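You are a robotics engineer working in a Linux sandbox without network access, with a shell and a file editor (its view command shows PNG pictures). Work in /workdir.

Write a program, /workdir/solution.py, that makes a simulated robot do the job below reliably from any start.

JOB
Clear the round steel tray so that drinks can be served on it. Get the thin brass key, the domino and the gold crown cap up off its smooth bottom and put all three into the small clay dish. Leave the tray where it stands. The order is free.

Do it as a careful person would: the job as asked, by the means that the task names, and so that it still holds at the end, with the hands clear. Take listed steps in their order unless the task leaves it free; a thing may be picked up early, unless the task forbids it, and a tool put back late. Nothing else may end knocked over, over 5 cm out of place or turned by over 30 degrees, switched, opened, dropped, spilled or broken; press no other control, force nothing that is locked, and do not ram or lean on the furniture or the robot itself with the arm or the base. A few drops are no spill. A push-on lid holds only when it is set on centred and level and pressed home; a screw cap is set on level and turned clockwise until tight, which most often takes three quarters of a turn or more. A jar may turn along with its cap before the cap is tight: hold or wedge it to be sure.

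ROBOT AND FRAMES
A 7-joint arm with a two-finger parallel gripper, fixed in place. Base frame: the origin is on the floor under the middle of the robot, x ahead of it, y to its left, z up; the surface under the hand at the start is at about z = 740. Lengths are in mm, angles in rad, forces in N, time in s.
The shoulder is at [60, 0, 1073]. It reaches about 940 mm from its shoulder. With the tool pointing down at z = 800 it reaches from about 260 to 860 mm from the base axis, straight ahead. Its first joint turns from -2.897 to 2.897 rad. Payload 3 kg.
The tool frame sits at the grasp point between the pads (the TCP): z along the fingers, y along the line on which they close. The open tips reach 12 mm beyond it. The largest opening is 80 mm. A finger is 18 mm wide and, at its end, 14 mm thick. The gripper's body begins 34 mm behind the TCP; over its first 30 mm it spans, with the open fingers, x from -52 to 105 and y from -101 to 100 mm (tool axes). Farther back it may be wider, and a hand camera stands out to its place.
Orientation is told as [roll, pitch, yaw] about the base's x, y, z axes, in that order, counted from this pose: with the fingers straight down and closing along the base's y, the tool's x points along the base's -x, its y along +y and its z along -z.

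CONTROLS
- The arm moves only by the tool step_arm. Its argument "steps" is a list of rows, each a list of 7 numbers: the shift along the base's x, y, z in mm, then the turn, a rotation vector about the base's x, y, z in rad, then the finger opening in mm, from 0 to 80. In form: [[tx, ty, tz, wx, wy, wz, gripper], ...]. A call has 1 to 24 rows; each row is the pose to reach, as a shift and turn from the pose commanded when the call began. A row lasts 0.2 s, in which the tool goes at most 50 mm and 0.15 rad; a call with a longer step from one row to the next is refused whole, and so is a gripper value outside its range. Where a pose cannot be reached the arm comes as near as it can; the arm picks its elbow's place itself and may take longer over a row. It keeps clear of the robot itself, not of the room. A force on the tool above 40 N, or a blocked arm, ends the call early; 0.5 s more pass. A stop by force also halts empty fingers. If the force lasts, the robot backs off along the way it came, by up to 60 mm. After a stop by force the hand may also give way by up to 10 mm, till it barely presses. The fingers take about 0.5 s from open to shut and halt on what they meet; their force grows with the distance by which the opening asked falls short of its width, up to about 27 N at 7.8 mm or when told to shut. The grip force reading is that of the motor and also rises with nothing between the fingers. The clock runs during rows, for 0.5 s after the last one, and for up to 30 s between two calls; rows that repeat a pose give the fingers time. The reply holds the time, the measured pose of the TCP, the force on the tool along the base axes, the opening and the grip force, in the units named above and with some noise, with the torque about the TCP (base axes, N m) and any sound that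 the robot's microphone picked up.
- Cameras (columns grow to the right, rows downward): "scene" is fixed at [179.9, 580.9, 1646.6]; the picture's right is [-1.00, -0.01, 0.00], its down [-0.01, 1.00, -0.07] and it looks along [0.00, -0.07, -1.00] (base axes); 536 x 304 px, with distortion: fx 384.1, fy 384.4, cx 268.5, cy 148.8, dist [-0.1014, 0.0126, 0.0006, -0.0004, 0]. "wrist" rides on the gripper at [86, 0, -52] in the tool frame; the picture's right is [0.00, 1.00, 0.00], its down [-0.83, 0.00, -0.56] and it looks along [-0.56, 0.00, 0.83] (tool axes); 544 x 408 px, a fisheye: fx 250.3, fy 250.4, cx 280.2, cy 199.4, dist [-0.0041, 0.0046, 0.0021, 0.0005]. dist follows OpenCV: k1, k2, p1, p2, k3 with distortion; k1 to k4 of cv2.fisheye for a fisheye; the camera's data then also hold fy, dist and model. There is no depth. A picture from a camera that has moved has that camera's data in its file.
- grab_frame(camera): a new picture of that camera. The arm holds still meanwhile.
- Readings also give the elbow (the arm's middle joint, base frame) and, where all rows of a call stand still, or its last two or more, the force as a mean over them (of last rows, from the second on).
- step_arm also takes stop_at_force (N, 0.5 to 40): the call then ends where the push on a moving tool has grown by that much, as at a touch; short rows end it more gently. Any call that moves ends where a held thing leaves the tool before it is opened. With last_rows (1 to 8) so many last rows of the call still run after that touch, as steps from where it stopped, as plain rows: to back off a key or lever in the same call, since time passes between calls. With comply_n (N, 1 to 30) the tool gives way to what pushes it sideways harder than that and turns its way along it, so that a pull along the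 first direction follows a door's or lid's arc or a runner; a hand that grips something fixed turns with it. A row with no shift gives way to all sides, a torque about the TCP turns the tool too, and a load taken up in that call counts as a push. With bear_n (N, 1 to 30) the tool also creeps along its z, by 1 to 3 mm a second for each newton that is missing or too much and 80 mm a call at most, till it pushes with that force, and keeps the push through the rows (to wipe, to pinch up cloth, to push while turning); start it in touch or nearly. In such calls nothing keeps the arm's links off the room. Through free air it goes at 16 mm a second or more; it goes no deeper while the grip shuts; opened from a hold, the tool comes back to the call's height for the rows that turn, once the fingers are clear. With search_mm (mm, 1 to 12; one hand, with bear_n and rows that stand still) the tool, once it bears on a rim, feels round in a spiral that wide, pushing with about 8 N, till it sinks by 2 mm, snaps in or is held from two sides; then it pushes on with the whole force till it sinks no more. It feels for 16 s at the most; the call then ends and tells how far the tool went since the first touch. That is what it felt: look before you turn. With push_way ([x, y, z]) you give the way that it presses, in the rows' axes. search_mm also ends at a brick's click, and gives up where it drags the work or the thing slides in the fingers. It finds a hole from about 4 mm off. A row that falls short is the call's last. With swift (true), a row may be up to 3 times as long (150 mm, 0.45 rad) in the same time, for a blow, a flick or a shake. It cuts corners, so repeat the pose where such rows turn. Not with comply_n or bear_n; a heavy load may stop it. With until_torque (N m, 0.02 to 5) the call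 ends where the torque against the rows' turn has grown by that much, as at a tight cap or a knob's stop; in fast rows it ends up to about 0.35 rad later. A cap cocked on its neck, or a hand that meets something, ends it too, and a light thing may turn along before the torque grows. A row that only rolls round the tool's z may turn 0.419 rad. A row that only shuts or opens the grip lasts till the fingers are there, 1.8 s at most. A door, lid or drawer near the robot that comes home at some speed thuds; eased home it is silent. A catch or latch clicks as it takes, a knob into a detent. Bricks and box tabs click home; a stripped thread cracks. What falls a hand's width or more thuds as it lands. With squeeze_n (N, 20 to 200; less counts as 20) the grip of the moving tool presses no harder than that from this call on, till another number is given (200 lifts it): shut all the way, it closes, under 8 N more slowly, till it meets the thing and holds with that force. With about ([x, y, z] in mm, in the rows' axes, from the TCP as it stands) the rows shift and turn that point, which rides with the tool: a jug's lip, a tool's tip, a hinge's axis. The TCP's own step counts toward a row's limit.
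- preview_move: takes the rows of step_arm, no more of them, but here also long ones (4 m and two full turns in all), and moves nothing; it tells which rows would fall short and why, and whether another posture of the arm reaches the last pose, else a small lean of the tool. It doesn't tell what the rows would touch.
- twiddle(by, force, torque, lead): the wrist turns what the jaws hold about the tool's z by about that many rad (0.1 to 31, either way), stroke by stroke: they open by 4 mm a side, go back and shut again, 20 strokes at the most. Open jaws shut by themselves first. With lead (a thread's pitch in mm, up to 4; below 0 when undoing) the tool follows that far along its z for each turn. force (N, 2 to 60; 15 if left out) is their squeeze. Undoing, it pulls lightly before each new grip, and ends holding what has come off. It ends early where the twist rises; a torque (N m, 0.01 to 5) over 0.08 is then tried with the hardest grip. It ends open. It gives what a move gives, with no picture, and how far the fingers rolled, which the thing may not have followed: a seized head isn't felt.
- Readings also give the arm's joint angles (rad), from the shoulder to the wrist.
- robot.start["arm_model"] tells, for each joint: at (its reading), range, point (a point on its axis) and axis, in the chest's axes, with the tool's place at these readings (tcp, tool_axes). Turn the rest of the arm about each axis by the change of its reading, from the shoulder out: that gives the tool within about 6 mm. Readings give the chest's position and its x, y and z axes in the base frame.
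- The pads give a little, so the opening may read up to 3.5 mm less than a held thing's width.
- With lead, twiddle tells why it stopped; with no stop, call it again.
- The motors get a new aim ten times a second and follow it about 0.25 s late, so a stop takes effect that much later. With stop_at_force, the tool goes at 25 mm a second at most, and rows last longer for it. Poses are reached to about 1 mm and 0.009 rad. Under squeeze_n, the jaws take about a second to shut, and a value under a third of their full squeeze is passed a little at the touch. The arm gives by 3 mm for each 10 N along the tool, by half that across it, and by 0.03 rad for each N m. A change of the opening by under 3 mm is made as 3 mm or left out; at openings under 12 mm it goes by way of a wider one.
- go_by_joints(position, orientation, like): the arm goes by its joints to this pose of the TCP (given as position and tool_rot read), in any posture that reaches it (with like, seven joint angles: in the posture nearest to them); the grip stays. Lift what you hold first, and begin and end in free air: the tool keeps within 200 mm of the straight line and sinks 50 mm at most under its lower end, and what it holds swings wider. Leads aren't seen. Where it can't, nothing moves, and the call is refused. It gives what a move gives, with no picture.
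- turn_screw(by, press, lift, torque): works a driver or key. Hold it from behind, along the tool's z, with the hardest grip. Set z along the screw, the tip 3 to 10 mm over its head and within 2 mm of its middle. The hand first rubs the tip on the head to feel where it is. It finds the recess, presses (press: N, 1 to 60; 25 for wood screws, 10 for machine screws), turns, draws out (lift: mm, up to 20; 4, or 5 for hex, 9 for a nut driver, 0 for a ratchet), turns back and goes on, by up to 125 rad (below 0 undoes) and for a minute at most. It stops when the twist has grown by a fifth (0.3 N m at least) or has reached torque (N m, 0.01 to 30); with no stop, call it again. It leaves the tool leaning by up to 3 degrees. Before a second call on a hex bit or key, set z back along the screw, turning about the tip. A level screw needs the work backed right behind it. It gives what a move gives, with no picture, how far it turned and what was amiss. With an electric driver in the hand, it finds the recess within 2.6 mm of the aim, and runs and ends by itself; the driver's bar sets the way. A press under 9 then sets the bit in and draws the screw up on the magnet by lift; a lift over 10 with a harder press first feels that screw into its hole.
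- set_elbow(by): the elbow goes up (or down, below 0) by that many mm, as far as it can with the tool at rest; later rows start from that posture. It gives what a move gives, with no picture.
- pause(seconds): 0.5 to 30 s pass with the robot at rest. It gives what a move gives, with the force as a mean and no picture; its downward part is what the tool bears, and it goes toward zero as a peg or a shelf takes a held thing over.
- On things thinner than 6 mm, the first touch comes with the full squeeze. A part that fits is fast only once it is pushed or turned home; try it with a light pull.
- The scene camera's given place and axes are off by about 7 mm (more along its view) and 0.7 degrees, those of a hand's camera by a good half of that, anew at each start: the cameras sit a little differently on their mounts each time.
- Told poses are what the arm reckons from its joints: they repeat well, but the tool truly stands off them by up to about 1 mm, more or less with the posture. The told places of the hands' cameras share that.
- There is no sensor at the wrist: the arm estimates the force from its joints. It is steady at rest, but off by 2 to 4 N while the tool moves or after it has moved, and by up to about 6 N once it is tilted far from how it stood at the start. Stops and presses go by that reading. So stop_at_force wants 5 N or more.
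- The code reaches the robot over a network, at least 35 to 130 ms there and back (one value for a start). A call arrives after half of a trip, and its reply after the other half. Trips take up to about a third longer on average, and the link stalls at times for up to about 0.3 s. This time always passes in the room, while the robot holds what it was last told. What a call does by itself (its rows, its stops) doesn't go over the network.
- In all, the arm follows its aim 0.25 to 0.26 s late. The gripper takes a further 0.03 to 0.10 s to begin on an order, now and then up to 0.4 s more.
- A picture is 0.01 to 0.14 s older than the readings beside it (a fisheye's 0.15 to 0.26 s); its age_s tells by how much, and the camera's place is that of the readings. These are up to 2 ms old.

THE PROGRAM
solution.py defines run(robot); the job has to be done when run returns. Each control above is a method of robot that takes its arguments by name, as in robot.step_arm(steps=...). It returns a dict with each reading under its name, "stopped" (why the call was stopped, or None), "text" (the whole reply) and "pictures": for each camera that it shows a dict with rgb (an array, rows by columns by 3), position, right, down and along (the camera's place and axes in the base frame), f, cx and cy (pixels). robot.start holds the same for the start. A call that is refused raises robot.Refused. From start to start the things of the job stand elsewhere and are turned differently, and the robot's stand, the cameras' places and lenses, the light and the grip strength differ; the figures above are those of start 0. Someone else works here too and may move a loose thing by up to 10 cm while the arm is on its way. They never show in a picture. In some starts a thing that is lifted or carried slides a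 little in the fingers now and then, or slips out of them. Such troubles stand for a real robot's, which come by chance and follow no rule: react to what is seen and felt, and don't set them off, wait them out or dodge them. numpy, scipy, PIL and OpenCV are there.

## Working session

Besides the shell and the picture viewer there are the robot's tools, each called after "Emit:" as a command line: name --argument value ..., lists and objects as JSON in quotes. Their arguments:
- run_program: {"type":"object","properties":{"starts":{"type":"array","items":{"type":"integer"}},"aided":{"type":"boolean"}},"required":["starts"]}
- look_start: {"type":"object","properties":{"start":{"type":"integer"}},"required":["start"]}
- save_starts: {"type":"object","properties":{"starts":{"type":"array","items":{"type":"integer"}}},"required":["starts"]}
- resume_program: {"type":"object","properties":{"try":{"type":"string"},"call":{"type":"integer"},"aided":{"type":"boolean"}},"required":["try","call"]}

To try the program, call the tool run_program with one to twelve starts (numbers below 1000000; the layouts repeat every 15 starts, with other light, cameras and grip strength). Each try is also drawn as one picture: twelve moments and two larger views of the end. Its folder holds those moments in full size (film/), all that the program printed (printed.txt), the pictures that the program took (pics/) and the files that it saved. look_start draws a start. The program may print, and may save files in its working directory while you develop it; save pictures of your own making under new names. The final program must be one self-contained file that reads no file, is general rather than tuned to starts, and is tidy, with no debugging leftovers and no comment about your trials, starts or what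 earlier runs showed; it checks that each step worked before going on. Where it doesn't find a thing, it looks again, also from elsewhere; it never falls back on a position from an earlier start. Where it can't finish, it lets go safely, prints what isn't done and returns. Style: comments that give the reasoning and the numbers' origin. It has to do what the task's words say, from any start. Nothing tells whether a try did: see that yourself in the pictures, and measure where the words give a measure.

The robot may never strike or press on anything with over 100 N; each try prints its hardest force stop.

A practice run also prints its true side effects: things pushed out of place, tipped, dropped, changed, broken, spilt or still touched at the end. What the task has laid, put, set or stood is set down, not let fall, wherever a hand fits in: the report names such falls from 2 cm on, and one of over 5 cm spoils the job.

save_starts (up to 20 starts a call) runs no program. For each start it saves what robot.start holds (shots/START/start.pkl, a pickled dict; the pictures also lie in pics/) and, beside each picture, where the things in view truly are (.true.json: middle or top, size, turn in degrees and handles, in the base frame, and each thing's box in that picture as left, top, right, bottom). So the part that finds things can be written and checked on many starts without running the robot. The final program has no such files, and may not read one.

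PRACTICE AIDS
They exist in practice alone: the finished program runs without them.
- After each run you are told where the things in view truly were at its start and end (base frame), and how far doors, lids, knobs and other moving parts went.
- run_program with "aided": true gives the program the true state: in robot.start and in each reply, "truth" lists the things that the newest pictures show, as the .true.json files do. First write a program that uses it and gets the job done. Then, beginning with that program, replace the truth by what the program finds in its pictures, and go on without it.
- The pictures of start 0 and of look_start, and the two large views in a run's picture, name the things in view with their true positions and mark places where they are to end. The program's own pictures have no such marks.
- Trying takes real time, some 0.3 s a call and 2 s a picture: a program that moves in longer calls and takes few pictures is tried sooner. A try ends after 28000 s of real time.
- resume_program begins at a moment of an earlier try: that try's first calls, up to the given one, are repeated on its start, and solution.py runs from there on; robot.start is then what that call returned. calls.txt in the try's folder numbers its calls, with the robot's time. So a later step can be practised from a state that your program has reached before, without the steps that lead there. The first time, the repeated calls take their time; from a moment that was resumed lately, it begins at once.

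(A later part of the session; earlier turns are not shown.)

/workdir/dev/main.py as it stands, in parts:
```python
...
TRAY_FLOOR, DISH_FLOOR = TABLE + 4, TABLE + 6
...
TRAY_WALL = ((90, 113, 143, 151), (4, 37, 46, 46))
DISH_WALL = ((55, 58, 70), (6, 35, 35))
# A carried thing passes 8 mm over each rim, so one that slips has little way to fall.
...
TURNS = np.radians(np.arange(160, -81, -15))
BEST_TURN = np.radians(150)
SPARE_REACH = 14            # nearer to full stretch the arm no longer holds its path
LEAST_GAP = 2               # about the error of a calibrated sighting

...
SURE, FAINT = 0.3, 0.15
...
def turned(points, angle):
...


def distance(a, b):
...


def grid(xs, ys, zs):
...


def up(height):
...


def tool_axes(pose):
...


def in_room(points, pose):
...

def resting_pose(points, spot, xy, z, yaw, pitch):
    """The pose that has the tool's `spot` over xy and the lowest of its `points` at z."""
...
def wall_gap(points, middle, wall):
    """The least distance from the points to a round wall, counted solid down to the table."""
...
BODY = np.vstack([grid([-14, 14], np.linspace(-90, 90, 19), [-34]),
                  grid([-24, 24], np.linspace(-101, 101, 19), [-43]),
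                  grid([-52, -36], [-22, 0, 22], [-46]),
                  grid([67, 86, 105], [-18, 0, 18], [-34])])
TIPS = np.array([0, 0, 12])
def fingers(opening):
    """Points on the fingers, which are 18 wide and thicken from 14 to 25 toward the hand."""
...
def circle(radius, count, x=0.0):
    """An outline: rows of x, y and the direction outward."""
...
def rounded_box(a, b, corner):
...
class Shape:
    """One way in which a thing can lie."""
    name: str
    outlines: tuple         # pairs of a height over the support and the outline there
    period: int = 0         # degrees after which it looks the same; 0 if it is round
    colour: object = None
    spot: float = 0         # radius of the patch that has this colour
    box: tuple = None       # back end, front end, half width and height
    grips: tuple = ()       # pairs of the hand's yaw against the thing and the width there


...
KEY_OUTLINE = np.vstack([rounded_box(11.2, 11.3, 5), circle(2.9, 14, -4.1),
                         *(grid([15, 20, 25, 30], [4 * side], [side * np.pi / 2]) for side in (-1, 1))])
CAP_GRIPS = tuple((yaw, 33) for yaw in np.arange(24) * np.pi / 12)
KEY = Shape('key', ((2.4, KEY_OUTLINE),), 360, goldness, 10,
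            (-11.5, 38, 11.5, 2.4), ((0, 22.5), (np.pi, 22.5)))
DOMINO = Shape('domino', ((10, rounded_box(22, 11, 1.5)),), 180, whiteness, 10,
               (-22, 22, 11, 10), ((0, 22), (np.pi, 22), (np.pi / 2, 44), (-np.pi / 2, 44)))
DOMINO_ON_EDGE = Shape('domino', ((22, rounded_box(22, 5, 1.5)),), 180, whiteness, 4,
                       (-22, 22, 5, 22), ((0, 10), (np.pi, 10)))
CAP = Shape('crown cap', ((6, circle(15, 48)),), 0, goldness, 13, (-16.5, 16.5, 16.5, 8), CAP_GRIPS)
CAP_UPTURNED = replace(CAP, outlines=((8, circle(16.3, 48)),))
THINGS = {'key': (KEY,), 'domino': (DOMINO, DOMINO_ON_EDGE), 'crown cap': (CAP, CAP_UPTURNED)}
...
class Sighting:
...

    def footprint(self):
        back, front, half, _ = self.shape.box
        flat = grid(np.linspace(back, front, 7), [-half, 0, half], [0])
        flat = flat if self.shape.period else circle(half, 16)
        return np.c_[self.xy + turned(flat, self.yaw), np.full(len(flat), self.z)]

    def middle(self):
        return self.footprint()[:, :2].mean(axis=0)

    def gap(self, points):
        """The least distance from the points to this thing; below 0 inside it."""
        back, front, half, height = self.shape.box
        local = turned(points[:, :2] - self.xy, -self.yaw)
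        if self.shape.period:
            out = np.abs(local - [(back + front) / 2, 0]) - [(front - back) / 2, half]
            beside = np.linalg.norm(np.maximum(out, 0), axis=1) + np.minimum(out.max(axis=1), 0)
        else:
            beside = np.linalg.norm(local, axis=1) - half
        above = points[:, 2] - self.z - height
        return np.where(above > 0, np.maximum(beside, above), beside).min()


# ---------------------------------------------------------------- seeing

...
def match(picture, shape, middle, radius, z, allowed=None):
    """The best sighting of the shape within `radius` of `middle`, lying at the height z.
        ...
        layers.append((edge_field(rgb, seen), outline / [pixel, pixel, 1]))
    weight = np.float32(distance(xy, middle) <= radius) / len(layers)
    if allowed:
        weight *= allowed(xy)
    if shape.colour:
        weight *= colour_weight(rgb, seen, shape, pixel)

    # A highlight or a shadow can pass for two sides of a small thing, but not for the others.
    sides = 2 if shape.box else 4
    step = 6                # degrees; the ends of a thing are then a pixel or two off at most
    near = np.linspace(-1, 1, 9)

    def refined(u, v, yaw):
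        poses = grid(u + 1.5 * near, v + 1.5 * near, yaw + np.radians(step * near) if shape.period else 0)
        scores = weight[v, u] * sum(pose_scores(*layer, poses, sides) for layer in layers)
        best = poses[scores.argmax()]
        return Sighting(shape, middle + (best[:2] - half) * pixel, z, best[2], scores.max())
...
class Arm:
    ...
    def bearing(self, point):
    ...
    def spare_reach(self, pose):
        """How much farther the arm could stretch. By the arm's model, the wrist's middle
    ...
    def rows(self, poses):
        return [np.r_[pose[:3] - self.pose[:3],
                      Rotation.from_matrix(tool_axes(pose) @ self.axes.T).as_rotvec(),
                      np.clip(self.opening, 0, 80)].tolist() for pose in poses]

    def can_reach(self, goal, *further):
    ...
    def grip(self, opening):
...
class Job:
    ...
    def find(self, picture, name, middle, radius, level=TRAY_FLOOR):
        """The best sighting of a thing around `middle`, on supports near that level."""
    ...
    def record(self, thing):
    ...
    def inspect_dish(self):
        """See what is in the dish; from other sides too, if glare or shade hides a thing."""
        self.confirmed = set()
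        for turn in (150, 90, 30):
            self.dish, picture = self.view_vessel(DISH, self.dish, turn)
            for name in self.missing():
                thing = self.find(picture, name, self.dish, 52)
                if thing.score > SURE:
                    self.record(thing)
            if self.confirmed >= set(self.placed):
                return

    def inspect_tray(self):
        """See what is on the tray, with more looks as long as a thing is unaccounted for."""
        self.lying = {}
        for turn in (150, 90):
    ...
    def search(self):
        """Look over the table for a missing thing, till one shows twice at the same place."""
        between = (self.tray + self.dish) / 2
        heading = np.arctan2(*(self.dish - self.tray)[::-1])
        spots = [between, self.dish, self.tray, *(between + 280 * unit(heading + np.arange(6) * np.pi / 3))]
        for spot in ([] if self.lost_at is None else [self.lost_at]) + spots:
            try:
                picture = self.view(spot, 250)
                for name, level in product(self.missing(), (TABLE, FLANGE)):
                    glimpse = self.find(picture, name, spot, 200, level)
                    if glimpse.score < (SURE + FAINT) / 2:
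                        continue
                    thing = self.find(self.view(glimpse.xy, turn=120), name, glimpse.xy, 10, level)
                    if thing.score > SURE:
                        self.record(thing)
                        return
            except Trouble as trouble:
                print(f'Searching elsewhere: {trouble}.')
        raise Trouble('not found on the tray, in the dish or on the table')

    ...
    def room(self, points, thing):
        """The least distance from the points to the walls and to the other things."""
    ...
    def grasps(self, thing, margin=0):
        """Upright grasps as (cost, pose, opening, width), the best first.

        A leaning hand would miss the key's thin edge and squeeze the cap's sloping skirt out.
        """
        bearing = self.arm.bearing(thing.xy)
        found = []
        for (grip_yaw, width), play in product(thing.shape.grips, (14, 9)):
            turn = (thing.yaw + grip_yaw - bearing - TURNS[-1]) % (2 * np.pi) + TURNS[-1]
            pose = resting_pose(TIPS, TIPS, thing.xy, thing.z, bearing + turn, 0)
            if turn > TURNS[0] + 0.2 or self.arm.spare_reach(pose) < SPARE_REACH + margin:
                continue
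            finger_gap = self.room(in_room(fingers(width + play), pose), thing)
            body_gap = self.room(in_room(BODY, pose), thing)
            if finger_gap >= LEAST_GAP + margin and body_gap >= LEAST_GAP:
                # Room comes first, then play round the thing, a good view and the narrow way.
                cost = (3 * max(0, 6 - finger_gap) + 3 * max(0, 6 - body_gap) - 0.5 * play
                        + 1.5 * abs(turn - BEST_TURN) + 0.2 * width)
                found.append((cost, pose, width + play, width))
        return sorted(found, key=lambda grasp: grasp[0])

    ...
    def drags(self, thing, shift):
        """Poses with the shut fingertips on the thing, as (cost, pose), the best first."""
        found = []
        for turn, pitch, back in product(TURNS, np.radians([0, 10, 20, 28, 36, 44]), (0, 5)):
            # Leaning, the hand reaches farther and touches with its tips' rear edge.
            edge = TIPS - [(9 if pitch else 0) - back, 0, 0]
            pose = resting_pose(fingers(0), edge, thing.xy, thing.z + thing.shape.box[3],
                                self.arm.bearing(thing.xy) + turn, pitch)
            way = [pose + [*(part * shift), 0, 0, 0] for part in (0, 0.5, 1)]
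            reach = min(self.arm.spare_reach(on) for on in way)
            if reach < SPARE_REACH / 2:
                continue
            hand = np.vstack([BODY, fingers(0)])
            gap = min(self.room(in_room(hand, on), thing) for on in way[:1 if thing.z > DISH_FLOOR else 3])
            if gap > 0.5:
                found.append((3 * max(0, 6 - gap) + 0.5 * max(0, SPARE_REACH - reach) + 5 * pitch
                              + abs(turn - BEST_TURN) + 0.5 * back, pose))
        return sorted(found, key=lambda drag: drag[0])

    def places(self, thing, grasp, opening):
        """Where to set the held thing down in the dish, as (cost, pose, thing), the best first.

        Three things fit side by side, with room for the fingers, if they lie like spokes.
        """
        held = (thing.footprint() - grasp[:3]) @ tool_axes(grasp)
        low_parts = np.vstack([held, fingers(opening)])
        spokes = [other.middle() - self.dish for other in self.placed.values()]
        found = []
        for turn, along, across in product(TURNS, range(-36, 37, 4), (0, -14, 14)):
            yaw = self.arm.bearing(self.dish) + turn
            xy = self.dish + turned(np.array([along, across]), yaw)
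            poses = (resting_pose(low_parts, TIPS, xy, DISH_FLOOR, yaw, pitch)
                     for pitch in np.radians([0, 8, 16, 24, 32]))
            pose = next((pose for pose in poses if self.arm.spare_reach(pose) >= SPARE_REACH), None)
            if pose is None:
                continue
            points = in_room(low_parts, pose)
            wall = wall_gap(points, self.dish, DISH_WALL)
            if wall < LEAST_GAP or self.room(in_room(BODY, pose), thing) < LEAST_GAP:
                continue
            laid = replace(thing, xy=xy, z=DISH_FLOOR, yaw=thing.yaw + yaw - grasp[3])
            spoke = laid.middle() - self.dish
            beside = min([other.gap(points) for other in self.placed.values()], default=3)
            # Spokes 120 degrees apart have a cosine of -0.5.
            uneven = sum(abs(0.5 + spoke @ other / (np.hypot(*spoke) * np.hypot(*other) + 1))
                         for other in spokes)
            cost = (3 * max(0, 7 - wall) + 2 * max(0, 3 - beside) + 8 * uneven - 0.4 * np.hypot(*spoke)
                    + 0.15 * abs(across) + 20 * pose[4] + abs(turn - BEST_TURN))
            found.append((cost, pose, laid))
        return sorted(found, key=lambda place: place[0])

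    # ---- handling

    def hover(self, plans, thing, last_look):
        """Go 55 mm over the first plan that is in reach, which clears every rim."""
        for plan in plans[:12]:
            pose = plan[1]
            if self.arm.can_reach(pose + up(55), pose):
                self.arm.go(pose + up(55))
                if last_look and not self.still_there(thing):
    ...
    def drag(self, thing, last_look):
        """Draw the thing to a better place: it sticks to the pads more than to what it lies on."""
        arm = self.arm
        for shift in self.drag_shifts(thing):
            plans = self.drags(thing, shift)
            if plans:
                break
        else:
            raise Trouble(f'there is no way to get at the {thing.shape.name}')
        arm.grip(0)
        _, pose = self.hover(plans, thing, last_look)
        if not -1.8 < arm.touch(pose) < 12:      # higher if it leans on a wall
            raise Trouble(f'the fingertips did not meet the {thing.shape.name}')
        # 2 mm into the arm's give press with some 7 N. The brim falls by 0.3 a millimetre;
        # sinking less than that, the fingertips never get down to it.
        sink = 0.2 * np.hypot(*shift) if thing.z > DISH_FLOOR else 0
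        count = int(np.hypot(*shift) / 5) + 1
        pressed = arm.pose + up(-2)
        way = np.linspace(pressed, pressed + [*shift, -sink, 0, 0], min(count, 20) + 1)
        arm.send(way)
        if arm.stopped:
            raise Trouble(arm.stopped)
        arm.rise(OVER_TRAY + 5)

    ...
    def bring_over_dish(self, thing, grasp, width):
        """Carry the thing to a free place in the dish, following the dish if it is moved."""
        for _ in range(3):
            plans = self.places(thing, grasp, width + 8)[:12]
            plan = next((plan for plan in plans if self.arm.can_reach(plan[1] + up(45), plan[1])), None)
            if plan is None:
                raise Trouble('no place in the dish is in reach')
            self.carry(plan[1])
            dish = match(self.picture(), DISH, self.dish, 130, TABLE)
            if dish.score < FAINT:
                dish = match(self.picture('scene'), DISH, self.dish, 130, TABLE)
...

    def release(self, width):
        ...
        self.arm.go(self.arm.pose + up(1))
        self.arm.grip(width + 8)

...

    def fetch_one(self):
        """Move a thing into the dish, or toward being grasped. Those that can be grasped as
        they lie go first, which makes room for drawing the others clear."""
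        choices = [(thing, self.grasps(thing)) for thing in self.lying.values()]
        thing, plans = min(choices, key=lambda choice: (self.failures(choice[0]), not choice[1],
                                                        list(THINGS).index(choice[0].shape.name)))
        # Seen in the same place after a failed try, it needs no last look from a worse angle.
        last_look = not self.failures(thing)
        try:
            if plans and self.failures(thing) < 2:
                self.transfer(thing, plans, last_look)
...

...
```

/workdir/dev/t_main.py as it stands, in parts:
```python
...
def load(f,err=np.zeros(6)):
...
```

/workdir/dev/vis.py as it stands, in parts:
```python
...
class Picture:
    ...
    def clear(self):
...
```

Emit:
run_program --starts '[0,13,4]'

```text
start 0: the program ran to its end; ended at 222 s after 157 calls; force stops 0; side effects: none; picture: runs/011_start0/film.png
truly, at the start (base frame, mm): domino middle [167.0, 701.0, 749.0], turned 45.0 degrees; small clay dish middle [318.0, 429.0, 757.0], turned -106.0 degrees; crown cap middle [252.0, 688.0, 748.0], turned 45.0 degrees; door key middle [210.0, 617.0, 745.0], turned 45.0 degrees; round tray middle [202.0, 666.0, 763.0], turned 45.0 degrees
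truly, at the end (base frame, mm): domino middle [337.0, 439.0, 751.0], turned 24.0 degrees; small clay dish middle [318.0, 429.0, 757.0], turned -106.0 degrees; crown cap middle [299.0, 422.0, 750.0], turned 21.0 degrees; door key middle [337.0, 411.0, 752.0], turned -25.0 degrees; round tray middle [201.0, 667.0, 763.0], turned 45.0 degrees
 12 cal [  0.3  -1.  -10.9] [-0.1  0.2 -0.1]
 16 dish [318.9 430.9]: 
 20 tray [203.5 666.5]: key [200.4 606.8] 44 z744 s0.53; cro [252.9 688.6] 0 z744 s0.51; dom [167.3 702.1] 45 z744 s0.62
 26   grasp dom [167.3 702.1 756. ] turn 144 pitch 0 cost 2.9
 33   touch 0.7 w 36.0
 40   place [337.2 439.  758. ] turn 146 pitch 0 rel [18.3  8.1]
 44   touch 2.4 w 21.2
 50 dish [318.6 430.9]: dom [337.7 439.2] 24 z746 s0.56
 55 tray [202.9 668.1]: key [200.  607.8] 44 z744 s0.49; cro [252.7 689.8] 0 z744 s0.52
 58 NOREACH [252.7 689.8 811. ] turn -29 pitch 0
 58 NOREACH [252.7 689.8 811. ] turn -44 pitch 0
Looking again: the crown cap is not where it was seen.
 61 tray [202.3 667.5]: key [199.6 607.7] 42 z744 s0.52; cro [194.4 705.3] 0 z744 s0.63
 66   grasp cro [194.4 705.3 756. ] turn 146 pitch 0 cost -0.1
 73   touch 0.8 w 47.2
 80   place [300.4 422.7 758. ] turn 144 pitch 0 rel [-18.3  -8.1]
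 84   touch 0.4 w 32.8
 90 dish [318.6 430.9]: dom [337.6 439.5] 24 z746 s0.54; cro* [299.9 421.7] 0 z746 s0.47
 94 tray [202.9 667.5]: key [199.7 607.6] 44 z744 s0.52
 99   drag key [199.7 607.6 758.4] turn 145 pitch 0 cost 0.1
104   touch 0.6 w 0.0
110 tray [203.5 668.1]: key [207.6 617.4] 44 z744 s0.53
114   grasp key [207.6 617.4 756. ] turn 147 pitch 0 cost -0.7
120   touch 0.7 w 36.0
126   place [325.1 426.2 758. ] turn 86 pitch 0 rel [ 6.5 -4.7]
130   touch 10.5 w 22.0
145 dish [318.4 431.1]: dom [337.5 439.7] 24 z746 s0.43; cro [297.2 420.3] 0 z746 s0.38; key [325.1 426.2] 324 z746 s0.53 UNSEEN
156 tray [202.3 667.5]: 
170 dish [318.6 431.1]: dom [337.5 439.8] 24 z746 s0.43; cro [297.3 420.6] 0 z746 s0.34; key [325.1 426.2] 324 z746 s0.53 UNSEEN
216 NOREACH [ 67.6 269.1 909.6] turn 144 pitch 22
216 NOREACH [ 57.3 255.9 925.5] turn 141 pitch 9
Stopped: not found on the tray, in the dish or on the table.
Not done, as not seen in the dish: key.

start 13: the program ran to its end; ended at 268 s after 181 calls; force stops 0; side effects: none; picture: runs/011_start13/film.png
truly, at the start (base frame, mm): domino middle [310.0, 791.0, 749.0], turned 45.0 degrees; small clay dish middle [565.0, 596.0, 757.0], turned 28.0 degrees; crown cap middle [396.0, 778.0, 748.0], turned 45.0 degrees; door key middle [353.0, 707.0, 745.0], turned 45.0 degrees
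truly, at the end (base frame, mm): domino middle [535.0, 590.0, 751.0], turned 15.0 degrees; small clay dish middle [565.0, 596.0, 757.0], turned 28.0 degrees; crown cap middle [569.0, 602.0, 756.0], turned 46.0 degrees; door key middle [584.0, 597.0, 747.0], turned 0.0 degrees; round tray middle [346.0, 757.0, 763.0], turned 45.0 degrees
 10 cal [-4.3  4.   3.6] [-0.3 -0.5  0.2]
 14 dish [562.2 595.8]: 
 19 tray [346.1 755.9]: cro [394.4 778. ] 0 z744 s0.46; dom [310.1 791.7] 45 z744 s0.66; key [343.5 697.1] 45 z744 s0.53
 25   grasp key [343.5 697.1 756. ] turn 157 pitch 0 cost 14.8
 32   touch 0.1 w 31.8
 39   place [570.2 595.8 758. ] turn 130 pitch 0 rel [ 8. -0.]
 43   touch 0.2 w 22.0
 50 dish [562.5 596.1]: key [569.4 596.7] 2 z746 s0.55
 55 tray [345.5 756.5]: cro [395. 779.] 0 z744 s0.46; dom [310.1 792.2] 45 z744 s0.65
 60   drag dom [313.5 794.8 768.4] turn 145 pitch 20 cost 1.8
 66   touch 0.1 w 0.0
 72 tray [345.5 756.5]: cro [395.4 777.8] 0 z744 s0.42; dom [295.1 739.1] 46 z744 s0.40
 78   grasp dom [295.1 739.1 756. ] turn 154 pitch 0 cost -2.5
 85   touch 0.3 w 36.0
 91   place [535.5 588.9 758. ] turn 144 pitch 0 rel [-27.1  -7.2]
 96   touch 0.6 w 21.3
102 dish [563.  595.8]: key [569.6 596.4] 357 z746 s0.49; dom [535.  589.9] 15 z746 s0.56
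106 tray [346.5 757.2]: cro [396.2 778.2] 0 z744 s0.47
Looking again: the crown cap is not where it was seen.
112 tray [345.5 756.5]: cro [395.  777.5] 0 z744 s0.45
115   drag cro [396.5 779.1 766.8] turn 160 pitch 28 cost 2.6
120   touch -0.1 w 0.0
128 tray [345.5 757.2]: cro* [376.6 764.4] 0 z744 s0.37
132   drag cro [380.3 766.7 766.4] turn 145 pitch 20 cost 1.8
137   touch -0.3 w 0.0
144 tray [346.1 757.2]: cro [346.8 738.4] 0 z744 s0.48
148   drag cro [352.5 742.2 765.4] turn 145 pitch 10 cost 1.0
153   touch -0.1 w 0.0
158 tray [345.5 756.5]: cro* [338.5 731. ] 0 z744 s0.50
162   grasp cro [338.5 731.  756. ] turn 156 pitch 0 cost -0.2
168   touch 0.6 w 47.2
175   place [568.5 599.  760.2] turn 160 pitch 8 rel [6.9 4. ]
179   touch 2.8 w 32.2
193 dish [564.1 597.1]: key [569.6 596.4] 357 z746 s0.49 UNSEEN; dom [534.4 590.1] 14 z746 s0.37; cro [568.5 602.4] 0 z746 s0.45
205 tray [345.5 756.5]: 
220 dish [564.1 597.1]: key [569.6 596.4] 357 z746 s0.49 UNSEEN; dom [534.4 590.8] 14 z746 s0.37; cro [568.6 603.2] 0 z746 s0.44
Stopped: not found on the tray, in the dish or on the table.
Not done, as not seen in the dish: key.

start 4: the program ran to its end; ended at 225 s after 157 calls; force stops 0; side effects: none; picture: runs/011_start4/film.png
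truly, at the start (base frame, mm): domino middle [29.0, 651.0, 749.0], turned 45.0 degrees; small clay dish middle [321.0, 285.0, 757.0], turned 34.0 degrees; crown cap middle [115.0, 638.0, 748.0], turned 45.0 degrees; door key middle [72.0, 567.0, 745.0], turned 45.0 degrees; round tray middle [64.0, 616.0, 763.0], turned 45.0 degrees
truly, at the end (base frame, mm): domino middle [339.0, 288.0, 751.0], turned 12.0 degrees; small clay dish middle [321.0, 285.0, 757.0], turned 34.0 degrees; crown cap middle [300.0, 281.0, 750.0], turned 133.0 degrees; door key middle [336.0, 268.0, 754.0], turned -45.0 degrees; round tray middle [65.0, 616.0, 763.0], turned 45.0 degrees
 12 cal [-0.4 -0.8  0.7] [ 0.5  0.4 -0.3]
 17 dish [320.2 283.6]: 
 22 tray [ 66.3 616. ]: cro [115.6 637.7] 0 z744 s0.46; key [ 63.1 556.4] 44 z744 s0.58; dom [ 30.7 651.6] 45 z744 s0.63
 30   grasp dom [ 30.7 651.6 756. ] turn 132 pitch 0 cost 2.7
 37   touch 0.4 w 35.4
 46   place [339.8 287.9 758. ] turn 147 pitch 0 rel [19.5  4.3]
 51   touch 0.4 w 21.2
 57 dish [320.2 283.6]: dom [339.4 287.6] 12 z746 s0.54
 62 tray [ 66.3 616. ]: cro [115.4 637.9] 0 z744 s0.49; key [ 63.1 556.4] 44 z744 s0.59
 66 NOREACH [115.4 637.9 811. ] turn -40 pitch 0
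 68   grasp cro [115.4 637.9 756. ] turn 140 pitch 0 cost 4.8
 74   touch 0.1 w 47.1
Looking again: the crown cap is not held (opening 0.0 mm).
 82 tray [ 66.3 616. ]: cro [ 60.3 677. ] 0 z744 s0.48; key [ 62.9 556.4] 44 z744 s0.58
 91   grasp cro [ 60.3 677.  756. ] turn 15 pitch 0 cost 3.5
 98   touch 0.2 w 46.7
107   place [300.7 279.3 758. ] turn 143 pitch 0 rel [-19.5  -4.3]
112   touch 0.4 w 32.2
118 dish [320.5 283.3]: dom [339.6 287.5] 12 z746 s0.56; cro* [302.1 279.5] 0 z746 s0.40
123 tray [ 66.9 616. ]: key [ 63.3 556.6] 44 z744 s0.57
128   grasp key [ 63.3 556.6 756. ] turn 134 pitch 0 cost 17.8
134   touch 0.2 w 31.3
142   place [325.9 277.4 758. ] turn 86 pitch 0 rel [ 5.4 -5.9]
145   touch 10.1 w 21.9
161 dish [319.7 284.1]: dom [339.7 286.9] 12 z746 s0.34; cro* [302.1 279.5] 0 z746 s0.40 UNSEEN; key [326.6 275.7] 310 z746 s0.42
172 tray [ 66.3 615.4]: 
185 dish [319.9 283.9]: dom [339.4 287.2] 12 z746 s0.33; cro* [302.1 279.5] 0 z746 s0.40 UNSEEN; key [326.7 276. ] 312 z746 s0.45
223 NOREACH [ 48.7 143.4 909.6] turn 138 pitch 22
223 NOREACH [ 38.5 130.1 925.5] turn 133 pitch 9
223 NOREACH [ 29.8 168.2 909.6] turn 102 pitch 22
223 NOREACH [ 14.3 161.8 925.5] turn 97 pitch 9
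223 NOREACH [ 25.8 199.1 909.6] turn 73 pitch 22
223 NOREACH [  9.2 201.3 925.5] turn 68 pitch 9
Searching elsewhere: no pose gives that view.
Stopped: not found on the tray, in the dish or on the table.
Not done, as not seen in the dish: crown cap.
```

View /workdir/runs/011_start0/film.png

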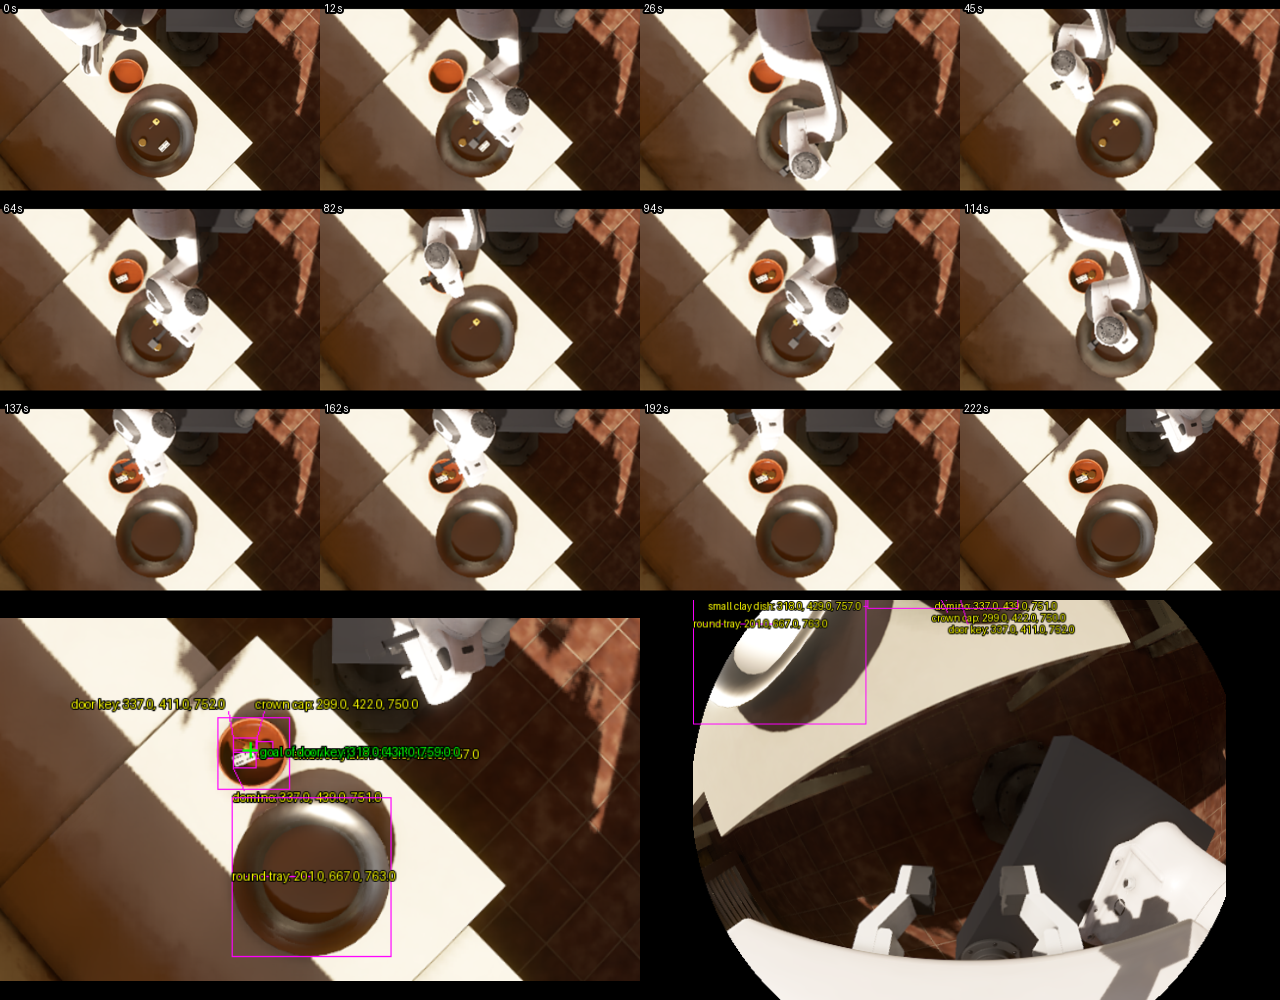

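```bash
cd /workdir; ls runs/011_start0 runs/011_start0/pics | head -60
```

```text
runs/011_start0:
calls.txt
film
film.png
pics
printed.txt
solution.py

runs/011_start0/pics:
000_scene.json
000_scene.png
000_wrist.json
000_wrist.png
001_scene.json
001_scene.png
006_wrist.json
006_wrist.png
009_wrist.json
009_wrist.png
013_wrist.json
013_wrist.png
014_scene.json
014_scene.png
017_wrist.json
017_wrist.png
021_wrist.json
021_wrist.png
026_wrist.json
026_wrist.png
036_wrist.json
036_wrist.png
045_wrist.json
045_wrist.png
049_wrist.json
049_wrist.png
056_wrist.json
056_wrist.png
059_wrist.json
059_wrist.png
064_wrist.json
064_wrist.png
074_wrist.json
074_wrist.png
084_wrist.json
084_wrist.png
088_wrist.json
088_wrist.png
092_wrist.json
092_wrist.png
101_wrist.json
101_wrist.png
106_wrist.json
106_wrist.png
115_wrist.json
115_wrist.png
125_wrist.json
125_wrist.png
128_wrist.json
128_wrist.png
132_wrist.json
```

```bash
cd /workdir; python3 - <<'EOF'
s=open('dev/main.py').read()
def rep(a,b):
    global s
    assert s.count(a)==1,(s.count(a),a); s=s.replace(a,b)
rep("DISH_WALL = ((55, 58, 70), (6, 35, 35))","DISH_WALL = ((56, 62, 70), (6, 35, 35))")
rep("    box: tuple = None       # back end, front end, half width and height\n","    height: float = 0\n    parts: tuple = ()       # what it covers, as (back end, front end, half width) of each part\n")
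a=s.index("KEY = Shape("); b=s.index("CAP_UPTURNED =")
s=s[:a]+'''KEY = Shape('key', ((2.4, KEY_OUTLINE),), 360, goldness, 10,
            2.4, ((-11.5, 11.5, 11.5), (11.5, 38, 4.5)), ((0, 22.5), (np.pi, 22.5)))
DOMINO = Shape('domino', ((10, rounded_box(22, 11, 1.5)),), 180, whiteness, 10,
               10, ((-22, 22, 11),), ((0, 22), (np.pi, 22), (np.pi / 2, 44), (-np.pi / 2, 44)))
DOMINO_ON_EDGE = Shape('domino', ((22, rounded_box(22, 5, 1.5)),), 180, whiteness, 4,
                       22, ((-22, 22, 5),), ((0, 10), (np.pi, 10)))
CAP = Shape('crown cap', ((6, circle(15, 48)),), 0, goldness, 13, 8, ((-16.5, 16.5, 16.5),), CAP_GRIPS)
'''+s[b:]
a=s.index("    def footprint(self):"); b=s.index("# ---------------------------------------------------------------- seeing")
s=s[:a]+'''    def footprint(self):
        """Points on its underside."""
        flat = np.vstack([grid(np.linspace(back, front, 6), [-half, 0, half], [0])
                          if self.shape.period else circle(half, 24)
                          for back, front, half in self.shape.parts])
        return np.c_[self.xy + turned(flat, self.yaw), np.full(len(flat), self.z)]

    def gap(self, points):
        """The least distance from the points to this thing; below 0 inside it."""
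        local = turned(points[:, :2] - self.xy, -self.yaw)
        above = points[:, 2] - self.z - self.shape.height
        gaps = []
        for back, front, half in self.shape.parts:
            if self.shape.period:
                out = np.abs(local - [(back + front) / 2, 0]) - [(front - back) / 2, half]
                beside = np.linalg.norm(np.maximum(out, 0), axis=1) + np.minimum(out.max(axis=1), 0)
            else:
                beside = np.linalg.norm(local, axis=1) - half
            gaps.append(np.where(above > 0, np.maximum(beside, above), beside).min())
        return min(gaps)


'''+s[b:]
rep("sides = 2 if shape.box else 4","sides = 2 if shape.name in THINGS else 4")
rep("thing.z + thing.shape.box[3]","thing.z + thing.shape.height")
rep("3 * max(0, 6 - finger_gap) + 3 * max(0, 6 - body_gap)","3 * max(0, 6 - finger_gap) + 3 * max(0, 4 - body_gap)")
a=s.index("    def places(self"); b=s.index("    # ---- handling")
s=s[:a]+'''    def places(self, thing, grasp, opening):
        """Where to set the held thing down in the dish, as (cost, pose, thing), the best first.

        Three things fit side by side, with room for the fingers, if they lie well out
        like spokes, 120 degrees apart.
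        """
        held = (thing.footprint() - grasp[:3]) @ tool_axes(grasp)
        low_parts = np.vstack([held, fingers(opening)])
        spokes = [other.xy - self.dish for other in self.placed.values()]
        found = []
        for turn, along, across in product(TURNS, range(-36, 37, 3), (0, -10, 10, -20, 20)):
            yaw = self.arm.bearing(self.dish) + turn
            spoke = turned(np.array([along, across]), yaw)
            poses = (resting_pose(low_parts, TIPS, self.dish + spoke, DISH_FLOOR, yaw, pitch)
                     for pitch in np.radians([0, 8, 16, 24, 32]))
            pose = next((pose for pose in poses if self.arm.spare_reach(pose) >= SPARE_REACH), None)
            if pose is None:
                continue
            points = in_room(low_parts, pose)
            wall = wall_gap(points, self.dish, DISH_WALL)
            if wall < LEAST_GAP or self.room(in_room(BODY, pose), thing) < LEAST_GAP:
                continue
            laid = replace(thing, xy=self.dish + spoke, z=DISH_FLOOR, yaw=thing.yaw + yaw - grasp[3])
            beside = min([other.gap(points) for other in self.placed.values()], default=4)
            # The cosine of 120 degrees is -0.5.
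            uneven = sum(abs(0.5 + spoke @ other / (np.hypot(*spoke) * np.hypot(*other) + 1))
                         for other in spokes)
            cost = (3 * max(0, 4 - wall) + 2 * max(0, 4 - beside) + 12 * uneven - 0.5 * np.hypot(*spoke)
                    + 0.1 * abs(across) + 15 * pose[4] + abs(turn - BEST_TURN))
            found.append((cost, pose, laid))
        return sorted(found, key=lambda place: place[0])

'''+s[b:]
rep("self.places(thing, grasp, width + 8)","self.places(thing, grasp, width + LET_GO)")
rep("self.arm.grip(width + 8)","self.arm.grip(width + LET_GO)")
rep("LEAST_GAP = 2 ","LET_GO = 6                  # opening by this much frees a thing from the pads' give\nLEAST_GAP = 2 ")
rep('''        return [np.r_[pose[:3] - self.pose[:3],
                      Rotation.from_matrix(tool_axes(pose) @ self.axes.T).as_rotvec(),
                      np.clip(self.opening, 0, 80)].tolist() for pose in poses]
''','''        rows = []
        for pose in poses:
            turn = Rotation.from_matrix(tool_axes(pose) @ self.axes.T).as_rotvec()
            if turn[2] * (pose[3] - self.pose[3]) < -1:     # over half a turn: keep its sense
                turn *= 1 - 2 * np.pi / np.linalg.norm(turn)
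            rows.append(np.r_[pose[:3] - self.pose[:3], turn, np.clip(self.opening, 0, 80)].tolist())
        return rows
''')
rep('''                thing = self.find(picture, name, self.dish, 52)
                if thing.score > SURE:
                    self.record(thing)
''','''                thing = self.find(picture, name, self.dish, 52)
                if thing.score > SURE:
                    self.record(thing)
                elif name in self.placed:
                    # Where it was put, a part of the outline will do: another may lie on it.
                    put = self.placed[name]
                    if match(picture, put.shape, put.xy, 6, put.z).score > FAINT:
                        self.confirmed.add(name)
''')
rep('''        for spot in ([] if self.lost_at is None else [self.lost_at]) + spots:
''','''        # Nearer than 350 to the shoulder, the hand would be over the robot's own stand.
        spots = [spot for spot in spots if distance(spot, self.arm.shoulder) > 350]
        for spot in ([] if self.lost_at is None else [self.lost_at]) + spots:
''')
rep("if glimpse.score < (SURE + FAINT) / 2:","if glimpse.score < FAINT or distance(glimpse.xy, self.arm.shoulder) < 300:")
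rep("# 2 mm into the arm's give press with some 7 N.","# 3 mm into the arm's give press with 10 N at most.")
rep("pressed = arm.pose + up(-2)","pressed = arm.pose + up(-3)")
open('dev/main.py','w').write(s)
EOF
cat > dev/t_place.py <<'EOF'
from t_main import *
from itertools import permutations
class R: start=pickle.load(open('shots/0/start.pkl','rb'))
j=Job(R); ims=[]; rng=np.random.default_rng(0)
for dish,tray in [((318,429),(202,666)),((565,596),(346,757)),((321,285),(64,616)),((620,640),(346,757))]:
  for order in permutations((KEY,DOMINO,CAP)):
    j.dish=np.array(dish,float); j.tray=np.array(tray,float); j.placed={}; o=[]
    im=np.zeros((260,260,3),np.uint8); cv2.circle(im,(130,130),112,(0,0,255)); t0=time.time()
    for sh in order:
        t=Sighting(sh,j.tray.copy(),744,0.78); g=resting_pose(TIPS,TIPS,t.xy,744,0.78+np.pi*(rng.random()<0.7),0); w=sh.grips[0][1]
        pl=j.places(t,g,w+LET_GO)
        if not pl: o.append('NONE'); continue
        c,p,l=pl[0]; pts=np.vstack([l.footprint(),in_room(fingers(w+LET_GO),p)])
        o.append('%s r%.0f t%.0f p%.0f wall %.1f gap %.1f'%(sh.name[:3],distance(l.xy,j.dish),np.degrees(p[3]-j.arm.bearing(j.dish)),np.degrees(p[4]),wall_gap(pts,j.dish,DISH_WALL),min([q.gap(pts) for q in j.placed.values()],default=9)))
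        j.placed[sh.name]=l
        for q in l.footprint(): cv2.circle(im,tuple((130+2*(q[:2]-j.dish)).astype(int).tolist()),2,{KEY:(0,255,255),DOMINO:(255,255,255),CAP:(0,160,255)}[sh],-1)
    print(' | '.join(o),'%.1fs'%(time.time()-t0)); ims.append(im)
cv2.imwrite('m.png',np.vstack([np.hstack(ims[i:i+6]) for i in range(0,24,6)]))
EOF
python3 dev/t_place.py
```

```text
key r33 t145 p0 wall 4.6 gap 9.0 | dom r30 t85 p0 wall 2.8 gap 2.4 | cro r27 t25 p0 wall 4.9 gap 4.6 0.9s
key r33 t145 p0 wall 4.6 gap 9.0 | cro r27 t85 p0 wall 4.9 gap 4.6 | dom r30 t25 p0 wall 2.8 gap 2.4 0.9s
dom r27 t145 p0 wall 5.8 gap 9.0 | key r23 t40 p0 wall 4.4 gap 3.5 | cro r27 t85 p0 wall 4.9 gap -3.7 0.9s
dom r27 t145 p0 wall 5.8 gap 9.0 | cro r27 t85 p0 wall 4.9 gap 5.9 | key r36 t160 p0 wall 2.5 gap 1.9 0.9s
cro r27 t145 p0 wall 4.9 gap 9.0 | key r33 t85 p0 wall 4.6 gap 4.2 | dom r30 t25 p0 wall 2.8 gap 2.4 0.9s
cro r27 t145 p0 wall 4.9 gap 9.0 | dom r27 t85 p0 wall 5.8 gap 5.8 | key r33 t160 p0 wall 4.6 gap -1.6 0.9s
key r33 t145 p0 wall 4.6 gap 9.0 | dom r30 t85 p0 wall 2.8 gap 2.4 | cro r36 t160 p16 wall 2.2 gap 4.1 1.2s
key r33 t145 p0 wall 4.6 gap 9.0 | cro r27 t85 p0 wall 4.9 gap 4.6 | dom r25 t160 p8 wall 3.4 gap 1.1 1.2s
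dom r27 t145 p0 wall 5.8 gap 9.0 | key r23 t145 p8 wall 0.3 gap 5.5 | cro r27 t85 p0 wall 4.9 gap 5.9 1.1s
dom r27 t145 p0 wall 5.8 gap 9.0 | cro r27 t85 p0 wall 4.9 gap 5.9 | key r23 t160 p8 wall 0.3 gap 1.8 1.1s
cro r27 t145 p0 wall 4.9 gap 9.0 | key r16 t130 p0 wall 3.9 gap 10.3 | dom r21 t130 p8 wall 3.6 gap 0.7 1.1s
cro r27 t145 p0 wall 4.9 gap 9.0 | dom r27 t85 p0 wall 5.8 gap 5.8 | key r23 t145 p8 wall 0.3 gap -4.7 1.1s
key r33 t145 p0 wall 4.6 gap 9.0 | dom r30 t85 p0 wall 2.8 gap 2.4 | cro r27 t25 p0 wall 4.9 gap 4.6 0.9s
key r33 t145 p0 wall 4.6 gap 9.0 | cro r27 t85 p0 wall 4.9 gap 4.6 | dom r30 t25 p0 wall 2.8 gap 2.4 0.9s
dom r27 t145 p0 wall 5.8 gap 9.0 | key r23 t70 p0 wall 4.4 gap 3.5 | cro r27 t25 p0 wall 4.9 gap -3.7 0.9s
dom r27 t145 p0 wall 5.8 gap 9.0 | cro r27 t85 p0 wall 4.9 gap 5.9 | key r36 t160 p0 wall 2.5 gap 1.9 0.9s
cro r27 t145 p0 wall 4.9 gap 9.0 | key r33 t25 p0 wall 4.6 gap 4.2 | dom r30 t85 p0 wall 2.8 gap 2.4 0.9s
cro r27 t145 p0 wall 4.9 gap 9.0 | dom r27 t85 p0 wall 5.8 gap 5.8 | key r33 t160 p0 wall 4.6 gap -1.6 0.9s
key r24 t160 p16 wall 5.3 gap 9.0 | dom r29 t145 p32 wall 3.0 gap 3.9 | cro r21 t160 p16 wall 4.0 gap -4.5 1.4s
key r22 t160 p16 wall 3.0 gap 9.0 | cro r15 t130 p32 wall 3.2 gap -0.5 | dom r26 t160 p32 wall 5.4 gap -0.5 1.4s
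dom r30 t145 p16 wall 2.8 gap 9.0 | key r10 t160 p24 wall 9.7 gap -0.6 | cro r10 t160 p32 wall 3.8 gap -8.0 1.4s
dom r30 t145 p16 wall 2.8 gap 9.0 | cro r12 t160 p24 wall 5.8 gap -0.1 | key r10 t145 p32 wall 6.9 gap -9.7 1.4s
cro r21 t160 p16 wall 4.0 gap 9.0 | key r31 t160 p32 wall 3.4 gap 0.5 | dom r23 t160 p32 wall 3.8 gap -2.3 1.4s
cro r21 t160 p16 wall 4.0 gap 9.0 | dom r29 t145 p32 wall 3.0 gap 3.1 | key r20 t145 p32 wall 7.3 gap -1.4 1.4s
```

```bash
cd /workdir; python3 - <<'EOF'
s=open('dev/main.py').read()
a=s.index("    def fetch_one(self):"); b=s.index("        # Seen in the same place after a failed try")
s=s[:a]+'''    def fetch_one(self):
        """Move a thing into the dish, or toward being grasped.

        The key goes first, as it is the hardest to fit in later; then what can be grasped as
        it lies, which makes room for drawing the rest clear. What has failed waits its turn.
        """
        choices = [(self.failures(thing), name != 'key', self.grasps(thing), thing)
                   for name, thing in sorted(self.lying.items())]
        failures, _, plans, thing = min(choices, key=lambda choice: (*choice[:2], not choice[2]))
'''+s[b:]
s=s.replace("last_look = not self.failures(thing)","last_look = not failures").replace("if plans and self.failures(thing) < 2:","if plans and failures < 2:")
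open('dev/main.py','w').write(s)
EOF
cat dev/main.py dev/wrap.py > solution.py; python3 -c "import solution"
```

```text
(no output)
```

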